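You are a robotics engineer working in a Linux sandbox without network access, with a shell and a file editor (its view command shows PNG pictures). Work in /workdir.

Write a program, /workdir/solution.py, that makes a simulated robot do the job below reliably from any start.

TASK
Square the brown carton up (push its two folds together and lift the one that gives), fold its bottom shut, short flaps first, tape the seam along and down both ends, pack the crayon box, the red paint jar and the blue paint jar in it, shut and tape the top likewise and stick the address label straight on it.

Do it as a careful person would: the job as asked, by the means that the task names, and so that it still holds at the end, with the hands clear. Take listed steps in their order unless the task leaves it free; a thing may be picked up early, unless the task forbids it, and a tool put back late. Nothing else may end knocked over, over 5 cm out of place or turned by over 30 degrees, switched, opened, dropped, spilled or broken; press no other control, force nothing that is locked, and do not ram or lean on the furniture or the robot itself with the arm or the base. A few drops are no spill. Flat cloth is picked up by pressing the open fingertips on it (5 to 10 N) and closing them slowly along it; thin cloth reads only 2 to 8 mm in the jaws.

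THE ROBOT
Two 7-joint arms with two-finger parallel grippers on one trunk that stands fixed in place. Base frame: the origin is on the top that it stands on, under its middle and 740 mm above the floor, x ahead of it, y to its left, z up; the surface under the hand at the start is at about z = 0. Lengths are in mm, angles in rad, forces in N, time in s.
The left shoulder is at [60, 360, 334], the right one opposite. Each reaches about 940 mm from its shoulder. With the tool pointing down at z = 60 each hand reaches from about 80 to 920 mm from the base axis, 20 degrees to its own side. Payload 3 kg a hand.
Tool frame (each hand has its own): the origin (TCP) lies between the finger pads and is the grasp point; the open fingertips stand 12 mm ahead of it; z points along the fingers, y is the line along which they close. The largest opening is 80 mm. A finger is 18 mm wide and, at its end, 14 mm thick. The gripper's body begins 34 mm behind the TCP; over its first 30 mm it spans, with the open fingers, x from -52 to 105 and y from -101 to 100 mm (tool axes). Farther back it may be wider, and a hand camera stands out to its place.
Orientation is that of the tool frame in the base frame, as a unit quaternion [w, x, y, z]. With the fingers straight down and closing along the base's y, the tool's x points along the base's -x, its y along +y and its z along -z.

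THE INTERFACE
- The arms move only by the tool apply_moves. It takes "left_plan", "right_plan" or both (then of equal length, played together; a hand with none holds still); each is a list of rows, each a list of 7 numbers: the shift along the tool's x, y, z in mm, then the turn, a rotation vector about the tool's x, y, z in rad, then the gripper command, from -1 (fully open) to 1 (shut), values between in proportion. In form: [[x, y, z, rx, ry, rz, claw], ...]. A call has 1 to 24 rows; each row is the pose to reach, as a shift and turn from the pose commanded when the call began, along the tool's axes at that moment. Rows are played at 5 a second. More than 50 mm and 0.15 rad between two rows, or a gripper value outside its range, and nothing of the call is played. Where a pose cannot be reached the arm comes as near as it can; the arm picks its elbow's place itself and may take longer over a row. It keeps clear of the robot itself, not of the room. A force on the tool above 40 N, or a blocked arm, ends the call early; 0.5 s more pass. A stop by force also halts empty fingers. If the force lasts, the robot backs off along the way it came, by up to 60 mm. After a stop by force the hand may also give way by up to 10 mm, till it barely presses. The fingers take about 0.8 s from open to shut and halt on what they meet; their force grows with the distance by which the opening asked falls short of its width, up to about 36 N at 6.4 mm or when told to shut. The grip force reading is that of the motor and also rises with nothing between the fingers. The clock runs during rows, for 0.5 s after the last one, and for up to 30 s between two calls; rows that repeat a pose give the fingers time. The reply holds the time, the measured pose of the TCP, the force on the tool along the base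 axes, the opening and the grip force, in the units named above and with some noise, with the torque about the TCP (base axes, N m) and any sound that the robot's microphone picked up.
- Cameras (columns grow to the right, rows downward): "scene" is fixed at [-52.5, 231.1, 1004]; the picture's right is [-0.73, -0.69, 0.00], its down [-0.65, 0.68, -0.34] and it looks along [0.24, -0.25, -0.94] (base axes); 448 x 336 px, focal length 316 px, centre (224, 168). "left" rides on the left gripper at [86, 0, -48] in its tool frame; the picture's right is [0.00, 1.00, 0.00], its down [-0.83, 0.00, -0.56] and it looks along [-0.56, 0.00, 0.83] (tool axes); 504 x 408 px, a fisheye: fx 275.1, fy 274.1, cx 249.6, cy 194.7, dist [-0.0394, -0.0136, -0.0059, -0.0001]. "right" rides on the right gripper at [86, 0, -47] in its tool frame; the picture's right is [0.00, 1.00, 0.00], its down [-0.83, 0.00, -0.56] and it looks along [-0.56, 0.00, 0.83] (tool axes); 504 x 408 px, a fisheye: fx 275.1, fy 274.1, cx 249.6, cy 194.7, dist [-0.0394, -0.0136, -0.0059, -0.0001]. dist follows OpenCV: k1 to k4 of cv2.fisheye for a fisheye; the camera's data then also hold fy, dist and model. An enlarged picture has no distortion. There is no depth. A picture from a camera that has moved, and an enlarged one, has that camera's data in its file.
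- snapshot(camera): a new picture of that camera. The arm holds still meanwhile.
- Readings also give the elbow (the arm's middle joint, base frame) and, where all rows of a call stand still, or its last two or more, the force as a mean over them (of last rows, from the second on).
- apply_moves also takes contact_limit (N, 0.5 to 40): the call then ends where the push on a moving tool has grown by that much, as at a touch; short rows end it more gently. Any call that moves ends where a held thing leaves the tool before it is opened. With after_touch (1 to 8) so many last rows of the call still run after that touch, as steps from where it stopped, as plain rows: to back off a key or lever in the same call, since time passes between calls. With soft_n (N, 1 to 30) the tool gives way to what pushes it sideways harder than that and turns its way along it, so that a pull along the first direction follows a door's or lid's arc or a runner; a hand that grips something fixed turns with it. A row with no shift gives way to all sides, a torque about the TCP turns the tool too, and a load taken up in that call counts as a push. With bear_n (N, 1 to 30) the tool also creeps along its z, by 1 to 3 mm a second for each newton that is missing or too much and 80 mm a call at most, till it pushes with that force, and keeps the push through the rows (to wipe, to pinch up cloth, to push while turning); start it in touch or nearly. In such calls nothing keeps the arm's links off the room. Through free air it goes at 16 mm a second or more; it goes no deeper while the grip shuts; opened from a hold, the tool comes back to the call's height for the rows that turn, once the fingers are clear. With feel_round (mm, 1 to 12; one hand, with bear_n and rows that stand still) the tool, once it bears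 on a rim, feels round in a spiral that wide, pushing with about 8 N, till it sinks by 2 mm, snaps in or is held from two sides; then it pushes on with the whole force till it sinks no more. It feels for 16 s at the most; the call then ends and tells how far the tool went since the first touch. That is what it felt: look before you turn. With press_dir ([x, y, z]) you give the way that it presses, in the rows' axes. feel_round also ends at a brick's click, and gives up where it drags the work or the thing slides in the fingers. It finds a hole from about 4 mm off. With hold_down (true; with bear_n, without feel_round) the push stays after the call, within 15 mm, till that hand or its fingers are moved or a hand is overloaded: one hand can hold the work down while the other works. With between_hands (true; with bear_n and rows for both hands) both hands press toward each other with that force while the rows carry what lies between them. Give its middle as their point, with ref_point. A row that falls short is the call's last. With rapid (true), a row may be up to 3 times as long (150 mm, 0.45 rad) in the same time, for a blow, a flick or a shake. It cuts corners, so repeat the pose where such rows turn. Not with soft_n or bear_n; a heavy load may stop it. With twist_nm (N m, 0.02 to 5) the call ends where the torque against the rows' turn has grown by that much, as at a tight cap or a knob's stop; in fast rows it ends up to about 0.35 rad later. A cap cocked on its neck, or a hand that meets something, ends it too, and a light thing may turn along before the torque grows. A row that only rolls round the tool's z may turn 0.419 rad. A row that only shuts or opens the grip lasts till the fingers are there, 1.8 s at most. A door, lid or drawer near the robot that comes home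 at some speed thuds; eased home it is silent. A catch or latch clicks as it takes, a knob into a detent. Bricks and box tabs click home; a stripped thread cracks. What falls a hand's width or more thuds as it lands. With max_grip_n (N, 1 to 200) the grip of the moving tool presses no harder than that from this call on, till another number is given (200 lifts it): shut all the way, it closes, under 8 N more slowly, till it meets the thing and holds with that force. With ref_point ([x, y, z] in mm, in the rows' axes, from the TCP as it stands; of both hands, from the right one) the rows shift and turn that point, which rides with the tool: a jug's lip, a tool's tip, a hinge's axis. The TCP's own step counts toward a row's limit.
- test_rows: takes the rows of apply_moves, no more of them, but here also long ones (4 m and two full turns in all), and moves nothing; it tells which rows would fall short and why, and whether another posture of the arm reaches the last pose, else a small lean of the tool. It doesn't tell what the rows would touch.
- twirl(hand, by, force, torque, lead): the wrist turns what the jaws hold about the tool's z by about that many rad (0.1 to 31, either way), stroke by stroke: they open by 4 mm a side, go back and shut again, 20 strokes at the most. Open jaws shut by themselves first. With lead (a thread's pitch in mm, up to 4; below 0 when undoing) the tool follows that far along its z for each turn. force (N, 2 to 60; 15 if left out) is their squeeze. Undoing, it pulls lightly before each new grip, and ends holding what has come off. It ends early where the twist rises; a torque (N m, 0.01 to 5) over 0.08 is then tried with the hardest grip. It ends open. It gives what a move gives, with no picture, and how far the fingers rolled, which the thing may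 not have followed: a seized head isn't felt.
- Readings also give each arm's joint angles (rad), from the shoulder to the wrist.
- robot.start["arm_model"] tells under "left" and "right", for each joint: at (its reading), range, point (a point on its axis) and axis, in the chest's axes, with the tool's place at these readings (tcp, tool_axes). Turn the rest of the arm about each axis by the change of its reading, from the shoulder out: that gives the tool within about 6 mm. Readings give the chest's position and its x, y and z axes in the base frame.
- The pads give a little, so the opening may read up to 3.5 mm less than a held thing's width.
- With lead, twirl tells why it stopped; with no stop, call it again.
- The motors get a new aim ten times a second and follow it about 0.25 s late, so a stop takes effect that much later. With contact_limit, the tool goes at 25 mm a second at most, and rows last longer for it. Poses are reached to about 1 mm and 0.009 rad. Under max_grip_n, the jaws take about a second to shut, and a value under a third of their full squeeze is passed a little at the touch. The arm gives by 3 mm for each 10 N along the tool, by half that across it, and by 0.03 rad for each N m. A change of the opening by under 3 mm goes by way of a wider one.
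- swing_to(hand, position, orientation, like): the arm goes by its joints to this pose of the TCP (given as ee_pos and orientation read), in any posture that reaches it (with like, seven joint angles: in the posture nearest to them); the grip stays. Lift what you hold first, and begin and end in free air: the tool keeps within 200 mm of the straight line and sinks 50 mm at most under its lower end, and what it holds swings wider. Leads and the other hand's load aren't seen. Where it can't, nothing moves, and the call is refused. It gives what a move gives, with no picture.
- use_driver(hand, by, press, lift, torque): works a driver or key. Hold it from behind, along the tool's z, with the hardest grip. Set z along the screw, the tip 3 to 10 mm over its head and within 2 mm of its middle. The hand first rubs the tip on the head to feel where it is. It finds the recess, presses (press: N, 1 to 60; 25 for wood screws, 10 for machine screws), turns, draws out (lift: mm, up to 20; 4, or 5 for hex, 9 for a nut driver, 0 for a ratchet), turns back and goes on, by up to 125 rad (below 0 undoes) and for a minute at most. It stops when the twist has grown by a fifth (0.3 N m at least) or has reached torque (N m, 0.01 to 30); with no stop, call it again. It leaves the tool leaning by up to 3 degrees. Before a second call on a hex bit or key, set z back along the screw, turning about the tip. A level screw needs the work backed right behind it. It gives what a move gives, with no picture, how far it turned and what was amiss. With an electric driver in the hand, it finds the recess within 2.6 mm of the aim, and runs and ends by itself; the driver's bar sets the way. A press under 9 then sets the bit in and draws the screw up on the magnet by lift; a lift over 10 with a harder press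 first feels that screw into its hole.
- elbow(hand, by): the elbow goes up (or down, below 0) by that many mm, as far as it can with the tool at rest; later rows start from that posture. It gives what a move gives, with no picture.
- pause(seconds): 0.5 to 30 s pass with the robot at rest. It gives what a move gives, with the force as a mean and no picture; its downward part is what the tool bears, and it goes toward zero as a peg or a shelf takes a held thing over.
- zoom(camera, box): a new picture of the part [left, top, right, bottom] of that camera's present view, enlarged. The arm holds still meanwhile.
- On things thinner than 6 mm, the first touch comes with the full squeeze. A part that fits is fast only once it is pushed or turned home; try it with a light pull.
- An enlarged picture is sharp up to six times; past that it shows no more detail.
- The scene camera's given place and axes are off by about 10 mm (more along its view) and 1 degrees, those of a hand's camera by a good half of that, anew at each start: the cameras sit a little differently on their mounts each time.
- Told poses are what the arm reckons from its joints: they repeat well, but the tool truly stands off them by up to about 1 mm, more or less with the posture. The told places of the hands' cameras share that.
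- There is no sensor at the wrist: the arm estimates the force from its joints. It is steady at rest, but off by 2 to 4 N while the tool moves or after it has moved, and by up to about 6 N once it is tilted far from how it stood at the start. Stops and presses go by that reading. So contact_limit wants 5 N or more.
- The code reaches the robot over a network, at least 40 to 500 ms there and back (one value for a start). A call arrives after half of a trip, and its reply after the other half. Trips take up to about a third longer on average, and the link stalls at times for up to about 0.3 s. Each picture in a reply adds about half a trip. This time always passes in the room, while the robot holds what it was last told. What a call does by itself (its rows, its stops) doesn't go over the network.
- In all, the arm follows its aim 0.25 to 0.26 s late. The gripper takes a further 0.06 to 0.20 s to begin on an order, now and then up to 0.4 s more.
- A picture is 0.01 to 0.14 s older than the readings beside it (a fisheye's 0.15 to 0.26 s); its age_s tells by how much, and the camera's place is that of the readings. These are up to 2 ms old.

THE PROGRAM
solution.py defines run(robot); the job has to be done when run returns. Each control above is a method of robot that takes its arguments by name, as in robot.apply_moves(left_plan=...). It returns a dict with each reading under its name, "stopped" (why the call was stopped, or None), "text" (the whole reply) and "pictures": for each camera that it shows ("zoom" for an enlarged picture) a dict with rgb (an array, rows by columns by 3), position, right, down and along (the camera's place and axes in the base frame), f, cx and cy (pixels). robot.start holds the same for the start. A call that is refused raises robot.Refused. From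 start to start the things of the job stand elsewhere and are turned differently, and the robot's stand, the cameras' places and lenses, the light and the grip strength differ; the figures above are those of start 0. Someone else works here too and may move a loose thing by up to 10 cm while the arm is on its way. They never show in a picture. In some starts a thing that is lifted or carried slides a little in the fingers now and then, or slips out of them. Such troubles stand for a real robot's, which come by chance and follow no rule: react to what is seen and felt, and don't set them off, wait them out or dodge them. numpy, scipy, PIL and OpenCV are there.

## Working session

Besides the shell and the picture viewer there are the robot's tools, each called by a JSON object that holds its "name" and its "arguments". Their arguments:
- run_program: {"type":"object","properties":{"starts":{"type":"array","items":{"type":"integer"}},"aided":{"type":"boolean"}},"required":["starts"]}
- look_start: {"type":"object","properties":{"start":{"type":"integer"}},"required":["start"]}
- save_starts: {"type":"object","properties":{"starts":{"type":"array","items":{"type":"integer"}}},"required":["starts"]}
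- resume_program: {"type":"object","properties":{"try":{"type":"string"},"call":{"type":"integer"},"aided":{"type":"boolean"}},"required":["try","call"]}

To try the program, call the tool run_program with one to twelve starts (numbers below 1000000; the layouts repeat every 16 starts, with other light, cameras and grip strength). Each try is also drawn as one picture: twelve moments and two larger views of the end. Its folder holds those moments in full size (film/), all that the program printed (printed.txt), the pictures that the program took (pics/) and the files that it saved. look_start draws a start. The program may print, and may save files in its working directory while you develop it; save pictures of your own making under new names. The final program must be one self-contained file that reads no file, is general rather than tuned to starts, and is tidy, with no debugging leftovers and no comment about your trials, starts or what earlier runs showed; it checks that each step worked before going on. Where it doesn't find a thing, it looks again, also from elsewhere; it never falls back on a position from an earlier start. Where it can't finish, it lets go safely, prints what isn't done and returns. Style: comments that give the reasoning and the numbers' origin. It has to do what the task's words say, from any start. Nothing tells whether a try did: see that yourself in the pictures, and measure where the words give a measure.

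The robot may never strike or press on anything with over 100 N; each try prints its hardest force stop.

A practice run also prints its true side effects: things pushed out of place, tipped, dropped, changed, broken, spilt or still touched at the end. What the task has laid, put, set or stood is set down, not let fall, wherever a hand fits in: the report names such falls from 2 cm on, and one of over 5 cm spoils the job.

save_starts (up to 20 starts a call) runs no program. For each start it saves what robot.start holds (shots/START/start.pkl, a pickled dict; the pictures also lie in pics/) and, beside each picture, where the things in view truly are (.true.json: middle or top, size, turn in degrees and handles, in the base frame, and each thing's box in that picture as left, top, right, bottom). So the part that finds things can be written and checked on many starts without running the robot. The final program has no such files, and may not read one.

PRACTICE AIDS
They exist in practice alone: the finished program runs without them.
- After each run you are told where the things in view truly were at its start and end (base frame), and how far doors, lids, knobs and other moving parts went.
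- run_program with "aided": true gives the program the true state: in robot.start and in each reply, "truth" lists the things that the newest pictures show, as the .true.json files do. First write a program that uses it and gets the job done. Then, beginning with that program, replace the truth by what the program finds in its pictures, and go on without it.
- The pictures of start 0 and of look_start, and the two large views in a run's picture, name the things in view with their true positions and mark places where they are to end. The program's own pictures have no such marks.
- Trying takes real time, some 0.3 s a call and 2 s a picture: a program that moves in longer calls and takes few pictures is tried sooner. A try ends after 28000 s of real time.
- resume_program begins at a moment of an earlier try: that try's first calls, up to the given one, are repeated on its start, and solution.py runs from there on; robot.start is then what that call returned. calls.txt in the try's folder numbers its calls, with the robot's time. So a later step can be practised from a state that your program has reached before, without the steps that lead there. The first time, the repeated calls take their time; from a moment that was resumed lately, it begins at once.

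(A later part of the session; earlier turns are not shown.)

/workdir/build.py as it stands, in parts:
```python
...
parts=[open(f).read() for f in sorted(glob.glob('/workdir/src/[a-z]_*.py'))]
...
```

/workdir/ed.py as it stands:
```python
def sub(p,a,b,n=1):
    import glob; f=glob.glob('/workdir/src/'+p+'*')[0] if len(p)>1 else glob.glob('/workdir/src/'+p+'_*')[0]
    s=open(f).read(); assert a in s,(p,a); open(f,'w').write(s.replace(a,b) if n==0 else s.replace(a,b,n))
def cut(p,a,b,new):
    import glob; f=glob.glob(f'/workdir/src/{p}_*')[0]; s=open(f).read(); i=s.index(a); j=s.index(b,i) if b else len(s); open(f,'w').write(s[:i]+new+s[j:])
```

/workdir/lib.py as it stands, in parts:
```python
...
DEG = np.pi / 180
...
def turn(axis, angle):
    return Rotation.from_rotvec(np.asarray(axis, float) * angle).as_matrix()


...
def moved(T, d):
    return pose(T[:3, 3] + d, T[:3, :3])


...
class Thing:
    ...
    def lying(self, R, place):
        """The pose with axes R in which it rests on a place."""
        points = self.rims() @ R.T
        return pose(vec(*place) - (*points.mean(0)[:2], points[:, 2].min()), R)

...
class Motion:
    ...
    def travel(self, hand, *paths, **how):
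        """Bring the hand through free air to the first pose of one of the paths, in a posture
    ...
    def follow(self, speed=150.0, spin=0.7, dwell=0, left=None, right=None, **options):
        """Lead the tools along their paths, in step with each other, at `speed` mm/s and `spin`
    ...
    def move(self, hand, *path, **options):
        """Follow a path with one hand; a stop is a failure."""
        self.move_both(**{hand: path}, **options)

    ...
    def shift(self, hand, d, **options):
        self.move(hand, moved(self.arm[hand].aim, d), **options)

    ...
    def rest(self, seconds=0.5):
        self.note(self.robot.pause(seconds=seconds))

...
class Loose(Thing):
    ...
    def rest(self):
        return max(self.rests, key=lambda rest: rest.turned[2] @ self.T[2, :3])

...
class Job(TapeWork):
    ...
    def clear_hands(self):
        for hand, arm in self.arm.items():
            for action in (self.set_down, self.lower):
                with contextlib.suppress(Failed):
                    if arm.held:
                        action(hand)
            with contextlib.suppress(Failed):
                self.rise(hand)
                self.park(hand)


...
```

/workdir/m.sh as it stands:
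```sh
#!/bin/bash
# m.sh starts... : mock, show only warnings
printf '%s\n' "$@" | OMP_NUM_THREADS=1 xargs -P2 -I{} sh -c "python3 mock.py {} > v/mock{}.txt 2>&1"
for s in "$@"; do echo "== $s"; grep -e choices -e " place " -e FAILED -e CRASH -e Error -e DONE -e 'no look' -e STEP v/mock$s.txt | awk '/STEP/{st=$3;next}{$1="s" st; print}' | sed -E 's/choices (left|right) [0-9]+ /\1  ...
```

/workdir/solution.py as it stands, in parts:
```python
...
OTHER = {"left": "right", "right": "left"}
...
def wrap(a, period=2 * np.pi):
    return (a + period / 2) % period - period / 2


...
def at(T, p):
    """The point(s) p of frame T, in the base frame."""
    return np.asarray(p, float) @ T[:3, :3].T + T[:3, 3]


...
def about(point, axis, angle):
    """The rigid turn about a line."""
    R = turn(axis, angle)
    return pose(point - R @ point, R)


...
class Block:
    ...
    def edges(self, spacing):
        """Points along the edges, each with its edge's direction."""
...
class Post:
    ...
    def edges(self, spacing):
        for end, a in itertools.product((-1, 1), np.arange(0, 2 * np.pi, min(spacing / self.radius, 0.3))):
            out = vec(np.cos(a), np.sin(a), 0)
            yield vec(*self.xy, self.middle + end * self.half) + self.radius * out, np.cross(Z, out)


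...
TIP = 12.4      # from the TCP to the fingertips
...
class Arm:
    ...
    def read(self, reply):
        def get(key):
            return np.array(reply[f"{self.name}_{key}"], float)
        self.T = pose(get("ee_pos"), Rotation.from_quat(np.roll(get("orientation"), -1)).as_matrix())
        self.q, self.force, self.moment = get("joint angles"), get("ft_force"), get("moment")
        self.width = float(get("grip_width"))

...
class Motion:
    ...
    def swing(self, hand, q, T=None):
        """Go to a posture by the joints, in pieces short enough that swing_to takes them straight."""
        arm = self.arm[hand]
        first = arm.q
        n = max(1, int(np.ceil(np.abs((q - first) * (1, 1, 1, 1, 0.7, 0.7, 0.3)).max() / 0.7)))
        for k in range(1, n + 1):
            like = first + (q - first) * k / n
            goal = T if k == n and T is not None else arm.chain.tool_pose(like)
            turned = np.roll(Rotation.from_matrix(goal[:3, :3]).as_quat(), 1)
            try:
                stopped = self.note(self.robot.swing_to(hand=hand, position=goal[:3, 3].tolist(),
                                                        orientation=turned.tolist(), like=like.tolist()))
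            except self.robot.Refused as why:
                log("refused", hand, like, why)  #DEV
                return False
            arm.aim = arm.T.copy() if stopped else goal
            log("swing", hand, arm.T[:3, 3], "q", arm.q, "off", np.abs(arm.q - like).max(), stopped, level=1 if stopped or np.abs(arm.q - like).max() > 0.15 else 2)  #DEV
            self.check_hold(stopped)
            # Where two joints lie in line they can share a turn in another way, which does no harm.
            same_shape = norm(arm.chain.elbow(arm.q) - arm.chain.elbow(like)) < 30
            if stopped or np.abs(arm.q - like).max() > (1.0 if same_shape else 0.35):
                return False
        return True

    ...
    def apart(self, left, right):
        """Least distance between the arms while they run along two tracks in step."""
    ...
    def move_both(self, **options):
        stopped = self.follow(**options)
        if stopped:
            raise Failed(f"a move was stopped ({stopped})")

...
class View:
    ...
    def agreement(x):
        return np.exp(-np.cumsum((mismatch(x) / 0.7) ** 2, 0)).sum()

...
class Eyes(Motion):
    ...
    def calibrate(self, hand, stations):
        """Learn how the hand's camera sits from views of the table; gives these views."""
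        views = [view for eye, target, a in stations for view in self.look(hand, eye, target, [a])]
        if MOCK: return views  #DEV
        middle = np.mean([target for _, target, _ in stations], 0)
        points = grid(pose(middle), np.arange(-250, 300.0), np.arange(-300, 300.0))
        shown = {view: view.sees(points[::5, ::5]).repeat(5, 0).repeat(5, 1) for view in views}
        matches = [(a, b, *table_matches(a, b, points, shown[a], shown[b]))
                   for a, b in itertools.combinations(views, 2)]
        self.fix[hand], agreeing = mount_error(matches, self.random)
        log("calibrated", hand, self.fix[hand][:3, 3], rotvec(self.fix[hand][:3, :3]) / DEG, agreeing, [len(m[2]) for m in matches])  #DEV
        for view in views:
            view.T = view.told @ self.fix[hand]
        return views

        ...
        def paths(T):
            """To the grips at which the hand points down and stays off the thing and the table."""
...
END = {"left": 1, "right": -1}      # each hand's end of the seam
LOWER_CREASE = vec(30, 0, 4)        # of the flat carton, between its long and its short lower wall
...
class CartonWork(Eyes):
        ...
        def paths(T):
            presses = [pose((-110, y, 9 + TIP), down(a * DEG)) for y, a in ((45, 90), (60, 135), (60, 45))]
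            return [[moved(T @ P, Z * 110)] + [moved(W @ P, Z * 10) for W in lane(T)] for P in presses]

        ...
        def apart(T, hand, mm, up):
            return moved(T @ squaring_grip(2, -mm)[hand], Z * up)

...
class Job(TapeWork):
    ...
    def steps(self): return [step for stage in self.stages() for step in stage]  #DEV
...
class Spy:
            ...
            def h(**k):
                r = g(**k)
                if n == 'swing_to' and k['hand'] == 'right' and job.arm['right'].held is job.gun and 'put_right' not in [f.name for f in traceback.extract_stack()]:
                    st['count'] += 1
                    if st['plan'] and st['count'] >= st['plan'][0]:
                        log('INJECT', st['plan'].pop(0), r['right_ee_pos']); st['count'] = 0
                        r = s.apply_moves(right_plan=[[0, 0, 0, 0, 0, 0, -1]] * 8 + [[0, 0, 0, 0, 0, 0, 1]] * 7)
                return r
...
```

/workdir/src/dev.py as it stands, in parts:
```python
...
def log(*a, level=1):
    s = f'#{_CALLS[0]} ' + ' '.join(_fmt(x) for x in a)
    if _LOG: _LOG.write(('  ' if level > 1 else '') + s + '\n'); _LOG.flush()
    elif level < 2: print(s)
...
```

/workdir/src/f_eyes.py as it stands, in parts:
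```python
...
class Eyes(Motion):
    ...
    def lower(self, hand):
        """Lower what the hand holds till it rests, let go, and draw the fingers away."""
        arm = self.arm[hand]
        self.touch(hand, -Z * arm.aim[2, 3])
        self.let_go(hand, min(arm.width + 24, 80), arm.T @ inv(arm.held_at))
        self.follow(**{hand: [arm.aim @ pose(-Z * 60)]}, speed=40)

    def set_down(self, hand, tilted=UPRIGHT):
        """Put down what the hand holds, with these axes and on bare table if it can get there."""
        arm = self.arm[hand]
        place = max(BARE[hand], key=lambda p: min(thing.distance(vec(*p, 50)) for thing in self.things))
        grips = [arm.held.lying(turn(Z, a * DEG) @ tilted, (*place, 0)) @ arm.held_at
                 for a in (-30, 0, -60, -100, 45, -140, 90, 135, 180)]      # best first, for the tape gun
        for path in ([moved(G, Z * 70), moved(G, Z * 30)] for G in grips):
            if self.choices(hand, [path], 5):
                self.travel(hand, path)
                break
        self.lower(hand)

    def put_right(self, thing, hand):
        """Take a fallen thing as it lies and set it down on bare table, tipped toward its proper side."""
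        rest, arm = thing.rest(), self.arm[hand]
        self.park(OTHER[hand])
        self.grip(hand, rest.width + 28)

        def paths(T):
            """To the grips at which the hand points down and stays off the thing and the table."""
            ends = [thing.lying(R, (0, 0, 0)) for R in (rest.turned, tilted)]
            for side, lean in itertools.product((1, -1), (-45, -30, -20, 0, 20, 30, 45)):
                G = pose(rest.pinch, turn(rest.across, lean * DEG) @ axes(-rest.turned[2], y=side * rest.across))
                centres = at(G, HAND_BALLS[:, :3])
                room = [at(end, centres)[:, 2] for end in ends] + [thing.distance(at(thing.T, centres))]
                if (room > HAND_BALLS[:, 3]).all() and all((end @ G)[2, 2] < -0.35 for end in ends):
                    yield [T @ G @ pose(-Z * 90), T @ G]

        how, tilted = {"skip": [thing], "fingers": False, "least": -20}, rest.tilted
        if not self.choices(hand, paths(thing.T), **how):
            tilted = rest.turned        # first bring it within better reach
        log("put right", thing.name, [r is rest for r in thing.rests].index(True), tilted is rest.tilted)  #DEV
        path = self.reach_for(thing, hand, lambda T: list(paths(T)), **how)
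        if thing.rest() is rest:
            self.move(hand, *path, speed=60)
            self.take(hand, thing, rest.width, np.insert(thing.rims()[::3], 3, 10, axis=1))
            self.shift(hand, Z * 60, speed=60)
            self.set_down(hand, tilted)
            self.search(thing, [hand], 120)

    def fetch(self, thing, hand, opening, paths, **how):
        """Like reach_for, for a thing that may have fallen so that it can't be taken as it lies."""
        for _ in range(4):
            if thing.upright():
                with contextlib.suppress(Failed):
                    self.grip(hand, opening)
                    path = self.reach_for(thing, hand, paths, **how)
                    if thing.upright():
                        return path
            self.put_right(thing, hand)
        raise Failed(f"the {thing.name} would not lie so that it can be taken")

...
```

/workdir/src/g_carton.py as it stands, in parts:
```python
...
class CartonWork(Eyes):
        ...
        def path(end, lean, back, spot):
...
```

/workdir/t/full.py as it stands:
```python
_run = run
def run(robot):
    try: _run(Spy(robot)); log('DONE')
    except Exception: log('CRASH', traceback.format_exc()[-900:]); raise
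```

```bash
cd /workdir && cat > q2.py <<'EOF'
from ed import *
cut('f','        grips = [arm.held.lying(','        self.lower(hand)\n\n    def put_right','''        for yaw in (-30, 0, -60, -100, 45, -140, 90, 135, 180):     # best first, for the tape gun
            G = arm.held.lying(turn(Z, yaw * DEG) @ tilted, (*place, 0)) @ arm.held_at
            try:
                self.travel(hand, [moved(G, Z * 70), moved(G, Z * 30)], least=5)
                break
            except Failed:
                if not arm.held:
                    raise
''')
sub('f','self.move(hand, *path, speed=60)','self.move(hand, *path, speed=25, contact_limit=12)')
sub('f','self.shift(hand, Z * 60, speed=60)','self.follow(**{hand: [moved(path[-1], Z * 60)]}, speed=60)')
sub('f','        rest, arm = thing.rest(), self.arm[hand]\n','        rest = thing.rest()\n')
sub('f','tries=5','tries=6')
sub('i','''            for action in (self.set_down, self.lower):
                with contextlib.suppress(Failed):
                    if arm.held:
                        action(hand)
''','''            with contextlib.suppress(Failed):
                if arm.held:
                    self.set_down(hand)
''')
EOF
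python3 q2.py; grep -n "def set_down" -A16 src/f_eyes.py; cat src/g_carton.py
```

```text
132:    def set_down(self, hand, tilted=UPRIGHT):
133-        """Put down what the hand holds, with these axes and on bare table if it can get there."""
134-        arm = self.arm[hand]
135-        place = max(BARE[hand], key=lambda p: min(thing.distance(vec(*p, 50)) for thing in self.things))
136-        for yaw in (-30, 0, -60, -100, 45, -140, 90, 135, 180):     # best first, for the tape gun
137-            G = arm.held.lying(turn(Z, yaw * DEG) @ tilted, (*place, 0)) @ arm.held_at
138-            try:
139-                self.travel(hand, [moved(G, Z * 70), moved(G, Z * 30)], least=5)
140-                break
141-            except Failed:
142-                if not arm.held:
143-                    raise
144-        self.lower(hand)
145-
146-    def put_right(self, thing, hand):
147-        """Take a fallen thing as it lies and set it down on bare table, tipped toward its proper side."""
148-        rest = thing.rest()
# ------------------------------------------------------------------ work on the carton
# The places are those at which both arms can do a step within their joints' ranges. At the last
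# two the carton stands with its seam (its x) toward the left hand.

SQUARING_PLACE = flat_pose(478, -250, -90 * DEG)
TAPING_PLACE = flat_pose(457, -146, 104 * DEG)
PACKING_PLACE = flat_pose(443, -226, 108 * DEG)
END = {"left": 1, "right": -1}      # each hand's end of the seam
LOWER_CREASE = vec(30, 0, 4)        # of the flat carton, between its long and its short lower wall


def squaring_grip(angle, squeeze):
    """Both tools, in the flat carton's frame, when it has opened by `angle` degrees and each hand
    aims `squeeze` mm beyond its fold. The short wall that gives turns about its lower crease; from
    72 degrees on it stays and the other fold rises, or the carton would topple.
    A flat finger would lock the two layers together, so each hand leans and meets its fold with
    the fingertips' edge alone, at the crease's height."""
    wall = np.interp(angle, [0, 40, 80], [0, 40, 72])
    left = LOWER_CREASE + turn(Y, (angle - wall) * DEG) @ vec(-200, 0, 0)
    right = LOWER_CREASE + turn(Y, -wall * DEG) @ vec(140, 0, 0)
    inward = unit(right - left) * squeeze
    opened = np.interp(angle, [8, 30], [0, 1])      # then the tips lie outside and under the creases
    left_lean = np.interp(angle, [40, 80], [10, 24])
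    right_lean = np.interp(angle, [8, 40, 80, 140], [18, 0, 0, 48])
    return {"left": placed(down(np.pi, left_lean * DEG), (-9, 0, TIP), left + inward + opened * vec(-3, 0, -1)),
            "right": placed(down(np.pi, -right_lean * DEG), (9, 0, TIP), right - inward + opened * vec(3, 0, -4))}


def flap_paths(hand, kind, first, last):
    """Ways for a fingertip to push a flap from one angle to another (degrees), from the middle of
    the walls. Fingers cling to card, so the tip rolls on the flap at a fixed distance from the
    crease. Short flaps are pushed with one finger of the open hand, which can reach into the
    carton; long ones with the shut hand, leaning toward its own end to leave room for the other."""
    way, long = np.sign(last - first), kind == "long"
    radius, roll = ((60, 6) if way > 0 else (52, 0)) if long else ((48, 20) if way > 0 else (52, 20))
    crease = pose(R=turn(Z, (1 - END[hand] + long) * np.pi / 2)) @ pose(HINGE[kind])
    paths = []
    for camera in (1, -1):
        R = turn(Y, roll * DEG) @ turn(X, long * 21 * DEG) @ axes(-Z, x=camera * Y)
        R = R if long else turn(Z, -camera * 15 * DEG) @ R
        inner = -np.sign(R[0, 1])
        corners = np.array([(x, inner * y, TIP) for x in (-9, 9) for y in ((-14, 14) if long else (40, 54))]) @ R.T
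        flank = R @ vec(0, 0.32 * inner * (way if long else way > 0), -1)    # a finger's back tapers
        flank /= norm(flank[::2])
        path, before, r = [], None, radius
        for a in np.linspace(first, last, 1 + round(abs(last - first) / 8)) * DEG:
            along, facing = vec(-np.sin(a), 0, np.cos(a)), way * vec(np.cos(a), 0, np.sin(a))
            corner = corners[np.argmin(corners @ facing)]
            if flank @ facing > 0:      # the tip lies on the flap, else the flap's edge on the finger
                r += 0 if before is None else along @ (corner - before)
                touch = r * along
            else:
                touch = FLAP * along - (FLAP - r) * flank
            p, before = touch + 2 * facing - corner, corner
            p[1] = -20 * long - corners[:, 1].mean()
            path.append(crease @ pose(p, R))
        paths.append(path)
    return paths


class CartonWork(Eyes):
    """Squares the carton, turns it and folds its flaps."""

    def __init__(self, robot):
        super().__init__(robot)
        self.carton = Carton(quarters=1, walls=2)       # flat, x toward the fold that gives

    def match(self, thing, views, reach, spin):
        """Till the flaps lock them, the carton's walls give at every touch: fit their angle too."""
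        if thing is self.carton and 45 < thing.shape["walls"] < 90:
            if MOCK: views = []  #DEV
            angles = range(65, 90, 3)
            supports = [fit(thing.variant(walls=a), views, self.others(thing), reach, spin * DEG)[1] for a in angles]
            if max(supports) >= 0.5:
                thing.reshape(walls=angles[np.convolve(supports, (1, 3, 1), "same").argmax()])
            log("walls", thing.shape["walls"])  #DEV
        return super().match(thing, views, reach, spin)

    def crowding(self, poses, shapes=None):
        """By how much the carton at these poses comes closer than 15 mm to the other things."""
        points = [p for shape in shapes or self.carton.marked for p, _ in shape.edges(12)]
        others = self.others(self.carton) + self.frame[:3]
        return sum(max(0, 15 - min(other.distance(at(T, points)).min() for other in others)) for T in poses)

    # -------------------------------------------------------------- squaring

    def draw_out(self):
        """Slide the flat carton to where both hands reach its folds, under two pressed fingertips."""
        def lane(T):
            goals = [moved(SQUARING_PLACE, Y * d) for d in (0, 15, -15, 30, -30, 45)]
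            lanes = [[T, moved(G, X * part * (T[0, 3] - G[0, 3])), G] for G in goals for part in (0, 0.3, 0.6, 0.85)]
            return min(lanes, key=lambda way: self.crowding(densify(way, 20, 0.1)))

        def paths(T):
            presses = [pose((-110, y, 9 + TIP), down(a * DEG)) for y, a in ((45, 90), (60, 135), (60, 45))]
            return [[moved(T @ P, Z * 110)] + [moved(W @ P, Z * 10) for W in lane(T)] for P in presses]

        for _ in range(4):
            self.grip("left", 80)
            path = self.reach_for(self.carton, "left", paths, fingers=False)
            goal = lane(self.carton.T)[-1]
            off, askew = gap(self.carton.T, goal)
            if off < 25 and askew < 13 * DEG:
                return
            self.move("left", path[1])
            if self.touch("left", -Z * 22):
                self.follow(left=[self.arm["left"].aim], dwell=4, bear_n=10)
                sunk = Z * (self.arm["left"].aim - path[1])[2, 3]
                self.follow(left=[moved(T, sunk) for T in path[2:]], speed=90, spin=0.4, bear_n=10)
                self.carton.T = goal
            self.shift("left", Z * 110)
        raise Failed("the flat carton would not slide to the place for squaring")

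    def open_carton(self, left_lift, right_lift):
        """Push the folds together and lift the one that gives; tells whether the carton opened.
        The lifts (mm) vary where the fingertips meet the folds."""
        def apart(T, hand, mm, up):
            return moved(T @ squaring_grip(2, -mm)[hand], Z * up)

        def paths(T):
            return {h: [[apart(T, h, 8, 110), apart(T, h, 8, 2)]
                        + [T @ squaring_grip(a, 0)[h] for a in (40, 80, 110, 136)]] for h in OTHER}

        def lead(*stages, speed=50, **limit):
            """Take both hands through stages, each an angle and a squeeze."""
            steps = [s for a, b in zip(stages, stages[1:]) for s in np.linspace(a, b, 4)[1:]]
            grips = {h: [moved(T @ squaring_grip(*s)[h], Z * lift[h]) for s in steps] for h in OTHER}
            return self.follow(speed=speed, **grips, **limit)

        for hand in OTHER:
            self.grip(hand, 50)
        self.approach(self.carton, paths, fingers=False, least=-5)
        T, lift = self.carton.T, {"left": left_lift, "right": right_lift}
        # The edges must meet the creases within a millimetre, so each hand feels for the table.
        self.move_both(left=[apart(T, "left", 8, 4)], right=[apart(T, "right", 8, 1.5)], speed=70)
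        for hand, arm in self.arm.items():
            if not self.touch(hand, -Z * 12, speed=3):
                raise Failed("the table was not felt beside the carton")
            lift[hand] += np.clip(at(arm.T, [(9, 0, TIP), (-9, 0, TIP)])[:, 2].min(), -2, 2)
            log("table", hand, at(arm.T, [(9, 0, TIP), (-9, 0, TIP)])[:, 2].min(), arm.force)  #DEV
        lead((2, -8), (2, -8), (2, -3), speed=20)
        for arm in self.arm.values():
            arm.aim = moved(arm.aim, Z * (arm.T - arm.aim)[2, 3])
        stopped = lead((2, -3), (2, 12))
        log("edges", at(inv(T) @ self.arm["left"].T, (-9, 0, TIP)), at(inv(T) @ self.arm["right"].T, (9, 0, TIP)), self.arm["left"].force - self.arm["right"].force)  #DEV
        stopped = stopped or lead((2, 12), (8, 12), (14, 10), (20, 8), (28, 6))
        # Opened by 28 degrees the folds are 330 mm apart; lifted as one plank they stay 340.
        span = norm(at(self.arm["left"].T, (-9, 0, TIP)) - at(self.arm["right"].T, (9, 0, TIP)))
        log("span", span, self.arm["left"].force - self.arm["right"].force)  #DEV
        if MOCK: span = 330  #DEV
        if stopped or not 326 < span < 335:
            self.follow(right=[apart(T, "right", 4, 2)], left=[apart(T, "left", 4, 2)], speed=40)
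            self.move_both(**{h: [apart(T, h, 12, 4), apart(T, h, 12, 110)] for h in OTHER})
            return False
        # The creases spring back by about 55 degrees, so they are bent on to their stop at 135.
        stopped = lead((28, 6), (40, 6), (60, 3), (80, 2), (110, 2), (128, 2))
        if not stopped:
            lead((128, 2), (136, 2), speed=10, contact_limit=8)
            self.rest(30)
        if stopped or lead((130, 2), (120, 0), (100, -1), (89, -1)):
            raise Failed("the carton stuck while it was squared")
        # It now leans on the left hand, which lowers it gently: a fall would knock it askew again.
        self.carton.T = T @ flat_pose(-54, 0, np.pi)
        self.carton.reshape(quarters=-1, walls=81)      # the short flaps will press it wholly square
        along, holding = T[:3, 0], self.arm["left"].aim
        edge = at(holding, (-9, 0, TIP))
        lowered = [moved(holding, at(about(at(T, LOWER_CREASE), T[:3, 1], -a * DEG), edge) - edge) for a in (5, 10, 14.5)]
        self.shift("right", along * 50, speed=40)
        self.move("left", *lowered, moved(lowered[-1], -along * 25), speed=25)
        self.move_both(**{h: [moved(self.arm[h].aim, -END[h] * along * 25 + Z * 30)] for h in OTHER})
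        return True

    def square(self):
        if self.carton.shape["walls"] > 45:
            return
        for lifts in ((-0.2, 0), (0.3, 0.5), (-0.2, -0.8), (-0.6, 0.8), (0.6, 0), (0, 1.5)):
            self.draw_out()
            if self.open_carton(*lifts):
                return
        raise Failed("the carton would not open")

    # -------------------------------------------------------------- carrying and turning

    def lifting_paths(self, T, goal, rolled_height=None, leans=(35, 22)):
        """Ways for the hands to press the end walls between their open fingers and take the carton
        from T to the goal; given the height of its middle afterward, with a quarter turn about the
        seam. The hands then begin leaning against that turn and end leaning with it. Walls that
        are askew are pressed square on the way."""
        A = T @ pose(Z * self.carton.height)
        if rolled_height is None:
            B, lifted = goal @ pose(Z * self.carton.height), self.carton.height + 8
            holds = [(lean, 0, vec(0, 0, 10)) for lean in leans]
        else:
            B, lifted = goal @ pose(Z * rolled_height, turn(X, np.pi / 2)), 152     # flap tips swing at 140
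            # Off the walls' middle, where the hands would else come too near the table.
            spot = {ON_FLAPS: vec(0, 0, 20), HALF_WIDE: vec(0, 0, 0), SHUT: vec(0, 15, 15)}[rolled_height]
            holds = [(lean, back, spot) for lean, back in ((41, 39), (42, 46), (45, 55))]
        way = [between(A, B, s) for s in np.linspace(0, 1, 7)]
        way = [A] + [moved(K, Z * (lifted - K[2, 3])) for K in way] + [B]
        askew = (self.carton.shape["walls"] - 90) * DEG * np.interp(range(len(way)), (1, 5), (1, 0))

        def path(end, lean, back, spot):
            tool = placed(turn(X, -back * DEG) @ down((1 - end) * np.pi / 2, lean * DEG), (-9, 0, TIP), spot)

            def off_wall(mm, slant=0.0):
                return pose(end * (HALF_LONG + mm) * X, turn(Y, slant)) @ tool

            pressing = [K @ off_wall(-4.5, slant) for K, slant in zip(way, askew)]      # about 10 N
            return [A @ off_wall(mm, askew[0]) for mm in (45, 9)] + pressing + [B @ off_wall(mm) for mm in (4, 45)]

        return {hand: [path(END[hand], *hold) for hold in holds] for hand in OTHER}

    def carry(self, goal, rolled_height=None):
        for hand in OTHER:
            self.grip(hand, 60)
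        paths = self.approach(self.carton, lambda T: self.lifting_paths(T, goal, rolled_height))
        apart = unit((np.array(paths["left"]) - paths["right"])[:, :3, 3])

        def lead(steps, closer, **how):
            """Go through these steps, each hand so many mm closer to the other; gives their squeeze."""
            self.move_both(**{h: [moved(paths[h][k], -END[h] * closer * apart[k]) for k in steps] for h in OTHER}, **how)
            return (self.arm["left"].force - self.arm["right"].force) @ apart[steps[-1]] / 2

        idle = lead([1], 0)
        for closer in (0, 1.5, 3, 4.5):
            if lead([2], closer, speed=25) - idle > 5.5:
                break
            if MOCK: break  #DEV
        else:
            lead([0], 0)
            raise Failed("the hands did not get hold of the carton")
        log("squeeze", closer, (self.arm["left"].force - self.arm["right"].force) @ apart[2] / 2 - idle)  #DEV
        try:
            lead(range(3, len(apart) - 3), closer, speed=90, spin=0.5)
        except Failed:      # back the way they came, so as not to let it fall
            here = np.argmin([gap(P, self.arm["left"].T) @ vec(1, 200) for P in paths["left"]])
            lead(range(max(here, 2), 1, -1), closer, speed=50, spin=0.4)
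            lead([0], 0)
            raise
        log("squeeze", closer, (self.arm["left"].force - self.arm["right"].force) @ apart[-3] / 2 - idle)  #DEV
        lead([-3], closer, speed=55)
        self.carton.T = goal
        lead([-2, -1], 0, speed=55)

    def best_place(self, places, shapes, carries):
        """The first of the places at which these shapes are clear of the other things and the
        carries(place) leave the arms 6 mm to spare; else the one that comes nearest to that."""
        rated = []
        for place in places:
            spare = 6 - self.crowding([place], shapes)
            for carry, hand in itertools.product(carries(place), OTHER):
                if spare > max((r[0] for r in rated), default=-99):
                    ways = self.choices(hand, self.lifting_paths(*carry)[hand], -99, skip=[self.carton], other=False)
                    spare = min(spare, ways[0].margin if ways else -99)
            rated.append((spare, place))
            log("place", place[:2, 3], yaw_of(place) / DEG, spare)  #DEV
            if spare == 6:
                break
        return max(rated, key=lambda r: r[0])[1]

    def bring_to_taping(self, rolled_height=None):
        """Walls that are askew will turn back by half of that when the short flaps press them square."""
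        place = TAPING_PLACE @ flat_pose(0, 0, min(90 - self.carton.shape["walls"], 12) / 2 * DEG)
        places = [moved(place, vec(x, y, 0)) for x, y in ((0, 0), (-8, 0), (-5, -18), (12, -15), (22, -25))]
        self.carry(self.best_place(places, Carton().marked, lambda T: [(self.carton.T, T, rolled_height)]),
                   rolled_height)

    def stand_bottom_up(self):
        self.bring_to_taping(ON_FLAPS)
        self.carton.reshape(quarters=0)

    def turn_over(self):
        """Two quarter turns, to a place with room for the spread flaps."""
        def rolls(place):
            if self.carton.shape["quarters"]:
                return [(self.carton.T, place, SHUT)]
            halfway = between(self.carton.T, place, 0.9)
            return [(self.carton.T, halfway, HALF_WIDE), (halfway, place, SHUT)]

        places = [moved(PACKING_PLACE, vec(x, y, 0)) for x, y in ((0, 0), (10, -15), (10, -45), (10, -80), (-18, 10))]
        for _, goal, height in rolls(self.best_place(places, Carton(lower=90, short=-130, long=-100).marked, rolls)):
            self.carry(goal, height)
            self.carton.reshape(quarters=0 if height == SHUT else -1, short=0, long=0, lower=90)

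    # -------------------------------------------------------------- flaps

    def fold(self, kind, last, stays, hold=0, **limit):
        """Push both flaps of a kind toward the angle `last` and hold them there for some seconds,
        after which they spring back to about `stays`. Tells whether they went far enough for that."""
        way = np.sign(last - self.carton.shape[kind])
        first = self.carton.shape[kind] - 14 * way

        def with_way_in(path, beside):
            """The finger comes down well outside a flap that leans outward, and then goes under it."""
            return [moved(path[0], beside + Z * 80), moved(path[0], beside)] + path

        def paths(T):
            C, outward = T @ pose(Z * self.carton.height), (8 * Y if kind == "long" else 16 * X) * (first < -30)
            return {h: [[C @ P for P in with_way_in(path, END[h] * outward)]
                        for path in flap_paths(h, kind, first, last)] for h in OTHER}

        for hand in OTHER:
            self.grip(hand, 0 if kind == "long" else 80)
        chosen = self.approach(self.carton, paths, least=-8)
        self.move_both(**{h: chosen[h][:3] for h in OTHER}, speed=80)
        arcs = {h: chosen[h][2:] for h in OTHER}
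        stopped = self.follow(**{h: arcs[h][1:] for h in OTHER}, speed=50, **limit)
        angles = np.linspace(first, last, len(arcs["left"]))
        here = np.argmin([gap(P, self.arm["left"].aim)[0] for P in arcs["left"]])
        log("fold", kind, last, stopped, angles[here], self.arm["left"].force, self.arm["right"].force); dev_state(self)  #DEV
        creased = (angles[here] - stays) * way > 30
        if creased and hold:
            self.rest(30 if stopped else hold)
        # Back along the same arc till the flaps have let go of the fingers, then up.
        free = np.abs(angles - (stays - 35 * way)).argmin() if creased else 0
        self.move_both(**{h: arcs[h][free:here + 1][::-1] + [moved(arcs[h][free], Z * 80)] for h in OTHER}, speed=90)
        if creased:
            self.carton.reshape(walls=90, **{kind: stays})
        return creased

    def spread_flaps(self):
        """Fold the top flaps outward: upright, they would keep the hand from reaching the floor."""
        for kind, last, stays in (("short", -152, -77), ("long", -118, -51)):
            if self.carton.shape[kind] != stays and not self.fold(kind, last, stays):
                raise Failed("the top flaps would not fold outward")
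        self.park("right")

    def short_flaps_lie(self):
        """A flap that lies over the opening is three times as bright as the gap beside it or more."""
        lid, steps = self.carton.T @ pose(Z * (self.carton.height + HINGE["short"][2] + 2)), []
        for view, end in itertools.product([self.view(hand) for hand in OTHER], END.values()):
            eye, light = view.T[:3, 3], []
            for xs in (np.arange(50, 76, 5), np.arange(-12, 13, 5)):
                p = grid(lid, end * xs, np.arange(-50, 51, 10))
                shown = view.sees(p) & (self.carton.entry(eye, unit(p - eye)) > norm(p - eye) - 3)
                light.append(view.colour(p, view.logarithms())[shown, 0])
            if min(map(len, light)) > 10:
                steps.append(np.median(light[0]) - np.median(light[1]))
        log("lie", steps)  #DEV
        if MOCK: return True  #DEV
        return all(step > 0.55 for step in steps)

    def shut_flaps(self, depth, hold):
        """The short flaps are creased far into the carton, so that they spring back to level and
        no further; if one stands any higher, the long flaps catch on its edge."""
        for _ in range(4):
            before = self.carton.shape["short"]
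            if not self.fold("short", depth, 90, hold, contact_limit=30):
                continue
            if not self.short_flaps_lie():
                self.carton.reshape(short=max(min(before, 0) - 20, -95))
            elif self.fold("long", 94, 47, 12, contact_limit=18):
                return
            else:
                self.carton.reshape(short=75, long=max(self.carton.shape["long"], -20))
                depth, hold = min(depth + 6, 164), 30
        raise Failed("the flaps would not fold shut")
```

```bash
cd /workdir && cat build.py; sed -n 1,40p src/a_geom.py; cat src/base0.py | head -8; sed -n 1,30p src/b_kin.py; sed -n 95,118p src/b_kin.py
```

```text
import sys,glob,re
# build.py test.py  -> dev solution ; build.py final -> tidy solution
parts=[open(f).read() for f in sorted(glob.glob('/workdir/src/[a-z]_*.py'))]
body=''.join(parts)
if sys.argv[1]=='final':
    body=''.join(l for l in body.splitlines(True) if '#DEV' not in l).rstrip()+'\n'
    open('/workdir/solution.py','w').write(body)
else:
    dev=open('/workdir/src/dev.py').read()
    open('/workdir/lib.py','w').write(body+dev)
    open('/workdir/solution.py','w').write(body+dev+''.join(open(f).read() for f in sys.argv[1:]))
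compile(open('/workdir/solution.py').read(),'solution.py','exec')
import collections
import contextlib
import copy
import itertools

import cv2
import numpy as np
from scipy.linalg import eigvalsh
from scipy.spatial.distance import cdist
from scipy.spatial.transform import Rotation

X, Y, Z = np.eye(3)
DEG = np.pi / 180
OTHER = {"left": "right", "right": "left"}


class Failed(Exception):
    """A step that could not be done; its text says which and why."""


# ------------------------------------------------------------------ geometry
# Poses are 4x4 matrices in the base frame, lengths mm, angles rad.

def vec(*v):
    return np.array(v, float)


def unit(v):
    v = np.asarray(v, float)
    return v / np.linalg.norm(v, axis=-1, keepdims=True)


def norm(v):
    return np.linalg.norm(v, axis=-1)


def level(angle):
    return vec(np.cos(angle), np.sin(angle), 0)


import numpy as np, cv2, pickle, time, os
from scipy.spatial.transform import Rotation as Rot
np.set_printoptions(precision=1,suppress=True,linewidth=160)
A=lambda *v: np.array(v,float)
def unit(v): v=np.asarray(v,float); return v/np.linalg.norm(v)
def q2R(q): return Rot.from_quat([q[1],q[2],q[3],q[0]]).as_matrix()
def R2q(R): q=Rot.from_matrix(R).as_quat(); return [float(q[3]),float(q[0]),float(q[1]),float(q[2])]
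def frame(z,x=None,y=None):
# ------------------------------------------------------------------ the arm's shape and joints

def hand_balls():
    """The gripper without its fingers as spheres (x, y, z, r) in the tool frame. The outer
    bounds are the stated ones; the parts within them were measured in pictures of the hand."""
    body = [(0, y, z, 21) for y in np.linspace(-81, 81, 9) for z in (-54, -78)]
    corners = [(x, y, -42, 9) for x in (-9, 9) for y in (-93, 93)]
    back_box = [(-37, y, z, 17) for y in (-6, 6) for z in (-58, -74)]
    camera = [(89, 0, -52, 19), (66, 0, -66, 10), (46, 0, -76, 12)]
    flange = [(0, 0, -92, 34), (0, 0, -135, 48)]
    plug_and_grip = [(0, y, -120, 24) for y in (-68, 68)]
    return np.array(body + corners + back_box + camera + flange + plug_and_grip, float)


class Chain:
    """One arm's kinematics from robot.start["arm_model"]; works on many postures at once."""

    def __init__(self, model, chest):
        self.q0 = vec(*model["at"])
        self.low, self.high = np.array(model["range"]).T
        self.point = at(chest, model["point"])
        self.axis = unit(np.array(model["axis"]) @ chest[:3, :3].T)
        tool_axes = Rotation.from_matrix(np.array(model["tool_axes"]).T).as_matrix()
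        self.tool = chest @ pose(model["tcp"], tool_axes)
        self.cross = np.array([np.cross(a, np.eye(3)).T for a in self.axis])
        self.shoulder = self.point[1]
        # Links as spheres: tubes of 60 mm radius, joint housings 65 mm to either side. The arms
        # mirror each other: the forearm's thin half runs on the side toward the other arm.
        p, a = self.point, self.axis
        upper, fore = unit(p[2] - p[1]), a[4] * np.sign(a[4] @ (p[4] - p[3]))
        """Postures that reach the pose T, some 0.1 rad apart. With seven joints they form curves,
        which are walked along from the solutions that the seeds lead to."""
        found = np.zeros((0, 7))
        Q, error = self.solve(seeds, T, 40)
        while True:
            known = len(found)
            for q in Q[error < 0.5]:
                if np.abs(found - q).max(1).min(initial=1) > 0.07:
                    found = np.vstack([found, q])
            new = found[known:]
            if not len(new):
                return found
            idle = 0.16 * np.linalg.svd(self.jacobians(*self.links(new)))[0][:, :, -1]
            Q, error = self.solve(np.clip(np.vstack([new + idle, new - idle]), self.low, self.high), T, 6)

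    def balls(self, Q, on_tool):
        """Centres (n,m,3) and radii of the links' spheres, followed by those on the tool."""
        R, t = self.links(Q)
        Rt, pt = self.tools(R, t)
        arm = (R[:, self.link] @ self.centre[..., None])[..., 0] + t[:, self.link]
        hand = on_tool[:, :3] @ Rt.transpose(0, 2, 1) + pt[:, None]
        return np.concatenate([arm, hand], 1), np.concatenate([self.radius, on_tool[:, 3]])
```

```bash
cd /workdir && cat > q2.py <<'EOF'
from ed import *
sub('a','import collections\n','''"""Squares a flat carton up, tapes its bottom, packs it, tapes its top and labels it.

The hand cameras find each thing by fitting a model of its outline to their pictures, and look at
it again whenever a hand has come to it. A model of the arms picks postures from which a whole
step can be done, and free ways to them. The leaflet stands on the only part of the table that
both arms reach well, so it is set aside first and put back last.

Each step checks its result by sight, force, sound or the jaws' opening, and is repeated if it
failed. What slips out of the fingers is looked for, put right and taken again. Job.stages, near
the end of this file, lists the steps.
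"""
import collections
''')
EOF
python3 q2.py; python3 build.py t/full.py; ./m.sh 4 11; python3 build.py final; wc solution.py; awk 'length>120' solution.py | wc -l; python3 -m pyflakes solution.py 2>&1 | head; python3 - <<'EOF'
import ast,re,builtins,symtable
src=open('/workdir/solution.py').read(); t=ast.parse(src)
names=set()
for n in ast.walk(t):
    if isinstance(n,(ast.FunctionDef,ast.ClassDef)): names.add(n.name)
    if isinstance(n,ast.Name) and isinstance(n.ctx,ast.Store): names.add(n.id)
    if isinstance(n,ast.Attribute) and isinstance(n.ctx,ast.Store): names.add(n.attr)
    if isinstance(n,ast.arg): names.add(n.arg)
    if isinstance(n,(ast.Import,ast.ImportFrom)): names|={a.asname or a.name for a in n.names}
    if isinstance(n,ast.ExceptHandler) and n.name: names.add(n.name)
print('once:',[n for n in names if len(re.findall(r'\b'+n+r'\b',src))<2])
print('undefined:',{n.id for n in ast.walk(t) if isinstance(n,ast.Name) and n.id not in names and not hasattr(builtins,n.id)})
for f in ast.walk(t):
    if isinstance(f,ast.FunctionDef):
        st={n.id for n in ast.walk(f) if isinstance(n,ast.Name) and isinstance(n.ctx,ast.Store)}|{a.arg for a in f.args.args}|{h.name for h in ast.walk(f) if isinstance(h,ast.ExceptHandler) and h.name}
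        ld={n.id for n in ast.walk(f) if isinstance(n,ast.Name) and isinstance(n.ctx,ast.Load)}
        if st-ld-{'_','self'}: print(f.name, st-ld-{'_','self'})
EOF
grep -n -i -E "trial|start [0-9]|run [0-9]|debug|todo|MOCK|log\(" solution.py
```

```text
== 4
s3 place [457.0 -146.0] 108.5 6;s6 place [443.0 -226.0] 108.0 6;s12 place [457.0 -146.0] 104.0 6;s17 place [300.0 -130.0] 100.0 6;s18 DONE;
== 11
s3 place [457.0 -146.0] 108.5 6;s6 place [443.0 -226.0] 108.0 6;s12 place [457.0 -146.0] 104.0 6;s17 place [290.0 -130.0] 100.0 6;s18 DONE;
  2144  14333 109473 solution.py
4
python3.13: No module named pyflakes
once: ['agreeing', 'wrap']
undefined: set()
swing {'why'}
calibrate {'agreeing'}
796:        return np.log(cv2.GaussianBlur(self.rgb.astype(np.float32), (0, 0), 0.7) + 8)
814:        grey = np.log(view.colour(points).mean(-1) + 10)
```

```bash
cd /workdir && awk 'length>120 {print FNR": "$0}' solution.py; grep -n "def wrap" -A4 src/a_geom.py; grep -n "def mount_error" -A42 src/d_view.py
```

```text
232:         points, ways, owners = zip(*[(*edge, k) for k, shape in enumerate(self.marked) for edge in shape.edges(spacing)])
1454:         lowered = [moved(holding, at(about(at(T, LOWER_CREASE), T[:3, 1], -a * DEG), edge) - edge) for a in (5, 10, 14.5)]
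1508:             self.move_both(**{h: [moved(paths[h][k], -END[h] * closer * apart[k]) for k in steps] for h in OTHER}, **how)
2144:     print(f"Not done: {'; '.join(step[0] for step in undone)}." if undone else "The carton is packed, taped and labelled.")
52:def wrap(a, period=2 * np.pi):
53-    return (a + period / 2) % period - period / 2
54-
55-
56-def turn(axis, angle):
94:def mount_error(matches, random):
95-    """How a hand camera truly sits, from marks that must lie at one place in all its views.
96-    A mark's height only shifts it along the line between the two cameras, so that part of the
97-    mismatch is weighed apart: marks on the table give both parts, others just one. Raised marks
98-    can pass for the table, so the fit is begun from many guesses."""
99-    def parts(x):
100-        """The camera's error and the arm's own (a lift and a tilt), in units of their stated sizes."""
101-        return pose(7 * x[:3], turn(x[3:6], 0.6 * DEG)), pose(1.5 * x[6] * Z, turn((*x[7:], 0), 0.15 * DEG))
102-
103-    def mismatch(x):
104-        (fix, sag), misses = parts(x), []
105-        for a, b, *rays in matches:
106-            places, slopes = [], []
107-            for view, own in zip((a, b), rays):
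108-                T = sag @ view.told @ fix
109-                ray = own @ T[:3, :3].T
110-                slopes.append(ray[:, :2] / ray[:, 2:])
111-                places.append(T[:2, 3] - T[2, 3] * slopes[-1])
112-            d, way = places[0] - places[1], unit(slopes[0] - slopes[1])
113-            misses.append([d[:, 0] * way[:, 1] - d[:, 1] * way[:, 0], (d * way).sum(1)])
114-        return np.hstack(misses)
115-
116-    def refined(x):
117-        for scale in (3, 2, 1.5, 1, 0.7, 0.5, 0.5, 0.5):
118-            miss = mismatch(x)
119-            weight = 1 / scale / (1 + np.cumsum((miss / scale) ** 2, 0))
120-            J = np.array([(weight * (mismatch(x + d / 100) - miss) * 100).ravel() for d in np.eye(9)])
121-            x = x - np.linalg.solve(J @ J.T + np.eye(9), J @ (weight * miss).ravel() + x)
122-        return x
123-
124-    def agreement(x):
125-        return np.exp(-np.cumsum((mismatch(x) / 0.7) ** 2, 0)).sum()
126-
127-    best = max(map(refined, random.normal(size=(100, 9))), key=agreement)
128-    return parts(best)[0], agreement(best)
129-
130-
131-class Outline:
132-    """Where a thing stands out from what lies behind it in a view: points, and the way out at each."""
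133-
134-    def __init__(self, thing, view, others):
135-        eye = view.T[:3, 3]
136-        points, ways, owners = thing.edges(2 + thing.size() / 40)
```

```bash
cd /workdir && cat > q2.py <<'EOF'
from ed import *
sub('a','''def wrap(a, period=2 * np.pi):
    return (a + period / 2) % period - period / 2


''','')
open('src/dev.py','a').write('def wrap(a, period): return (a + period / 2) % period - period / 2\n')
sub('d','''    best = max(map(refined, random.normal(size=(100, 9))), key=agreement)
    return parts(best)[0], agreement(best)''','''    return parts(max(map(refined, random.normal(size=(100, 9))), key=agreement))[0]''')
sub('f','self.fix[hand], agreeing = mount','self.fix[hand] = mount')
sub('f','/ DEG, agreeing, [len','/ DEG, [len')
sub('c','''            except self.robot.Refused as why:
                log("refused", hand, like, why)  #DEV''','''            except self.robot.Refused:
                log("refused", hand, like, sys.exc_info()[1])  #DEV''')
sub('a','''        points, ways, owners = zip(*[(*edge, k) for k, shape in enumerate(self.marked) for edge in shape.edges(spacing)])
''','''        edges = [(*edge, k) for k, shape in enumerate(self.marked) for edge in shape.edges(spacing)]
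        points, ways, owners = zip(*edges)
''')
sub('g','''        edge = at(holding, (-9, 0, TIP))
        lowered = [moved(holding, at(about(at(T, LOWER_CREASE), T[:3, 1], -a * DEG), edge) - edge) for a in (5, 10, 14.5)]
''','''        edge, crease = at(holding, (-9, 0, TIP)), at(T, LOWER_CREASE)
        lowered = [moved(holding, at(about(crease, T[:3, 1], -a * DEG), edge) - edge) for a in (5, 10, 14.5)]
''')
sub('g','''            self.move_both(**{h: [moved(paths[h][k], -END[h] * closer * apart[k]) for k in steps] for h in OTHER}, **how)
''','''            nearer = {h: [moved(paths[h][k], -END[h] * closer * apart[k]) for k in steps] for h in OTHER}
            self.move_both(**nearer, **how)
''')
sub('i','''    print(f"Not done: {'; '.join(step[0] for step in undone)}." if undone else "The carton is packed, taped and labelled.")
''','''    if undone:
        print(f"Not done: {'; '.join(step[0] for step in undone)}.")
    else:
        print("The carton is packed, taped and labelled.")
''')
EOF
python3 q2.py; python3 build.py final; awk 'length>120' solution.py | wc -l; tail -14 solution.py; rm -rf src_067; cp -r src src_067; cp solution.py final_067.py; df -h /workdir | tail -1
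```

```text
0


def run(robot):
    job = Job(robot)
    sealing, *finishing = job.stages()
    undone = job.work(sealing)
    sealed = not undone
    for steps in finishing:
        undone += job.work(steps) if sealed else steps
    job.clear_hands()
    if undone:
        print(f"Not done: {'; '.join(step[0] for step in undone)}.")
    else:
        print("The carton is packed, taped and labelled.")
/dev/vda        252G  5.6G   76G   7% /
```

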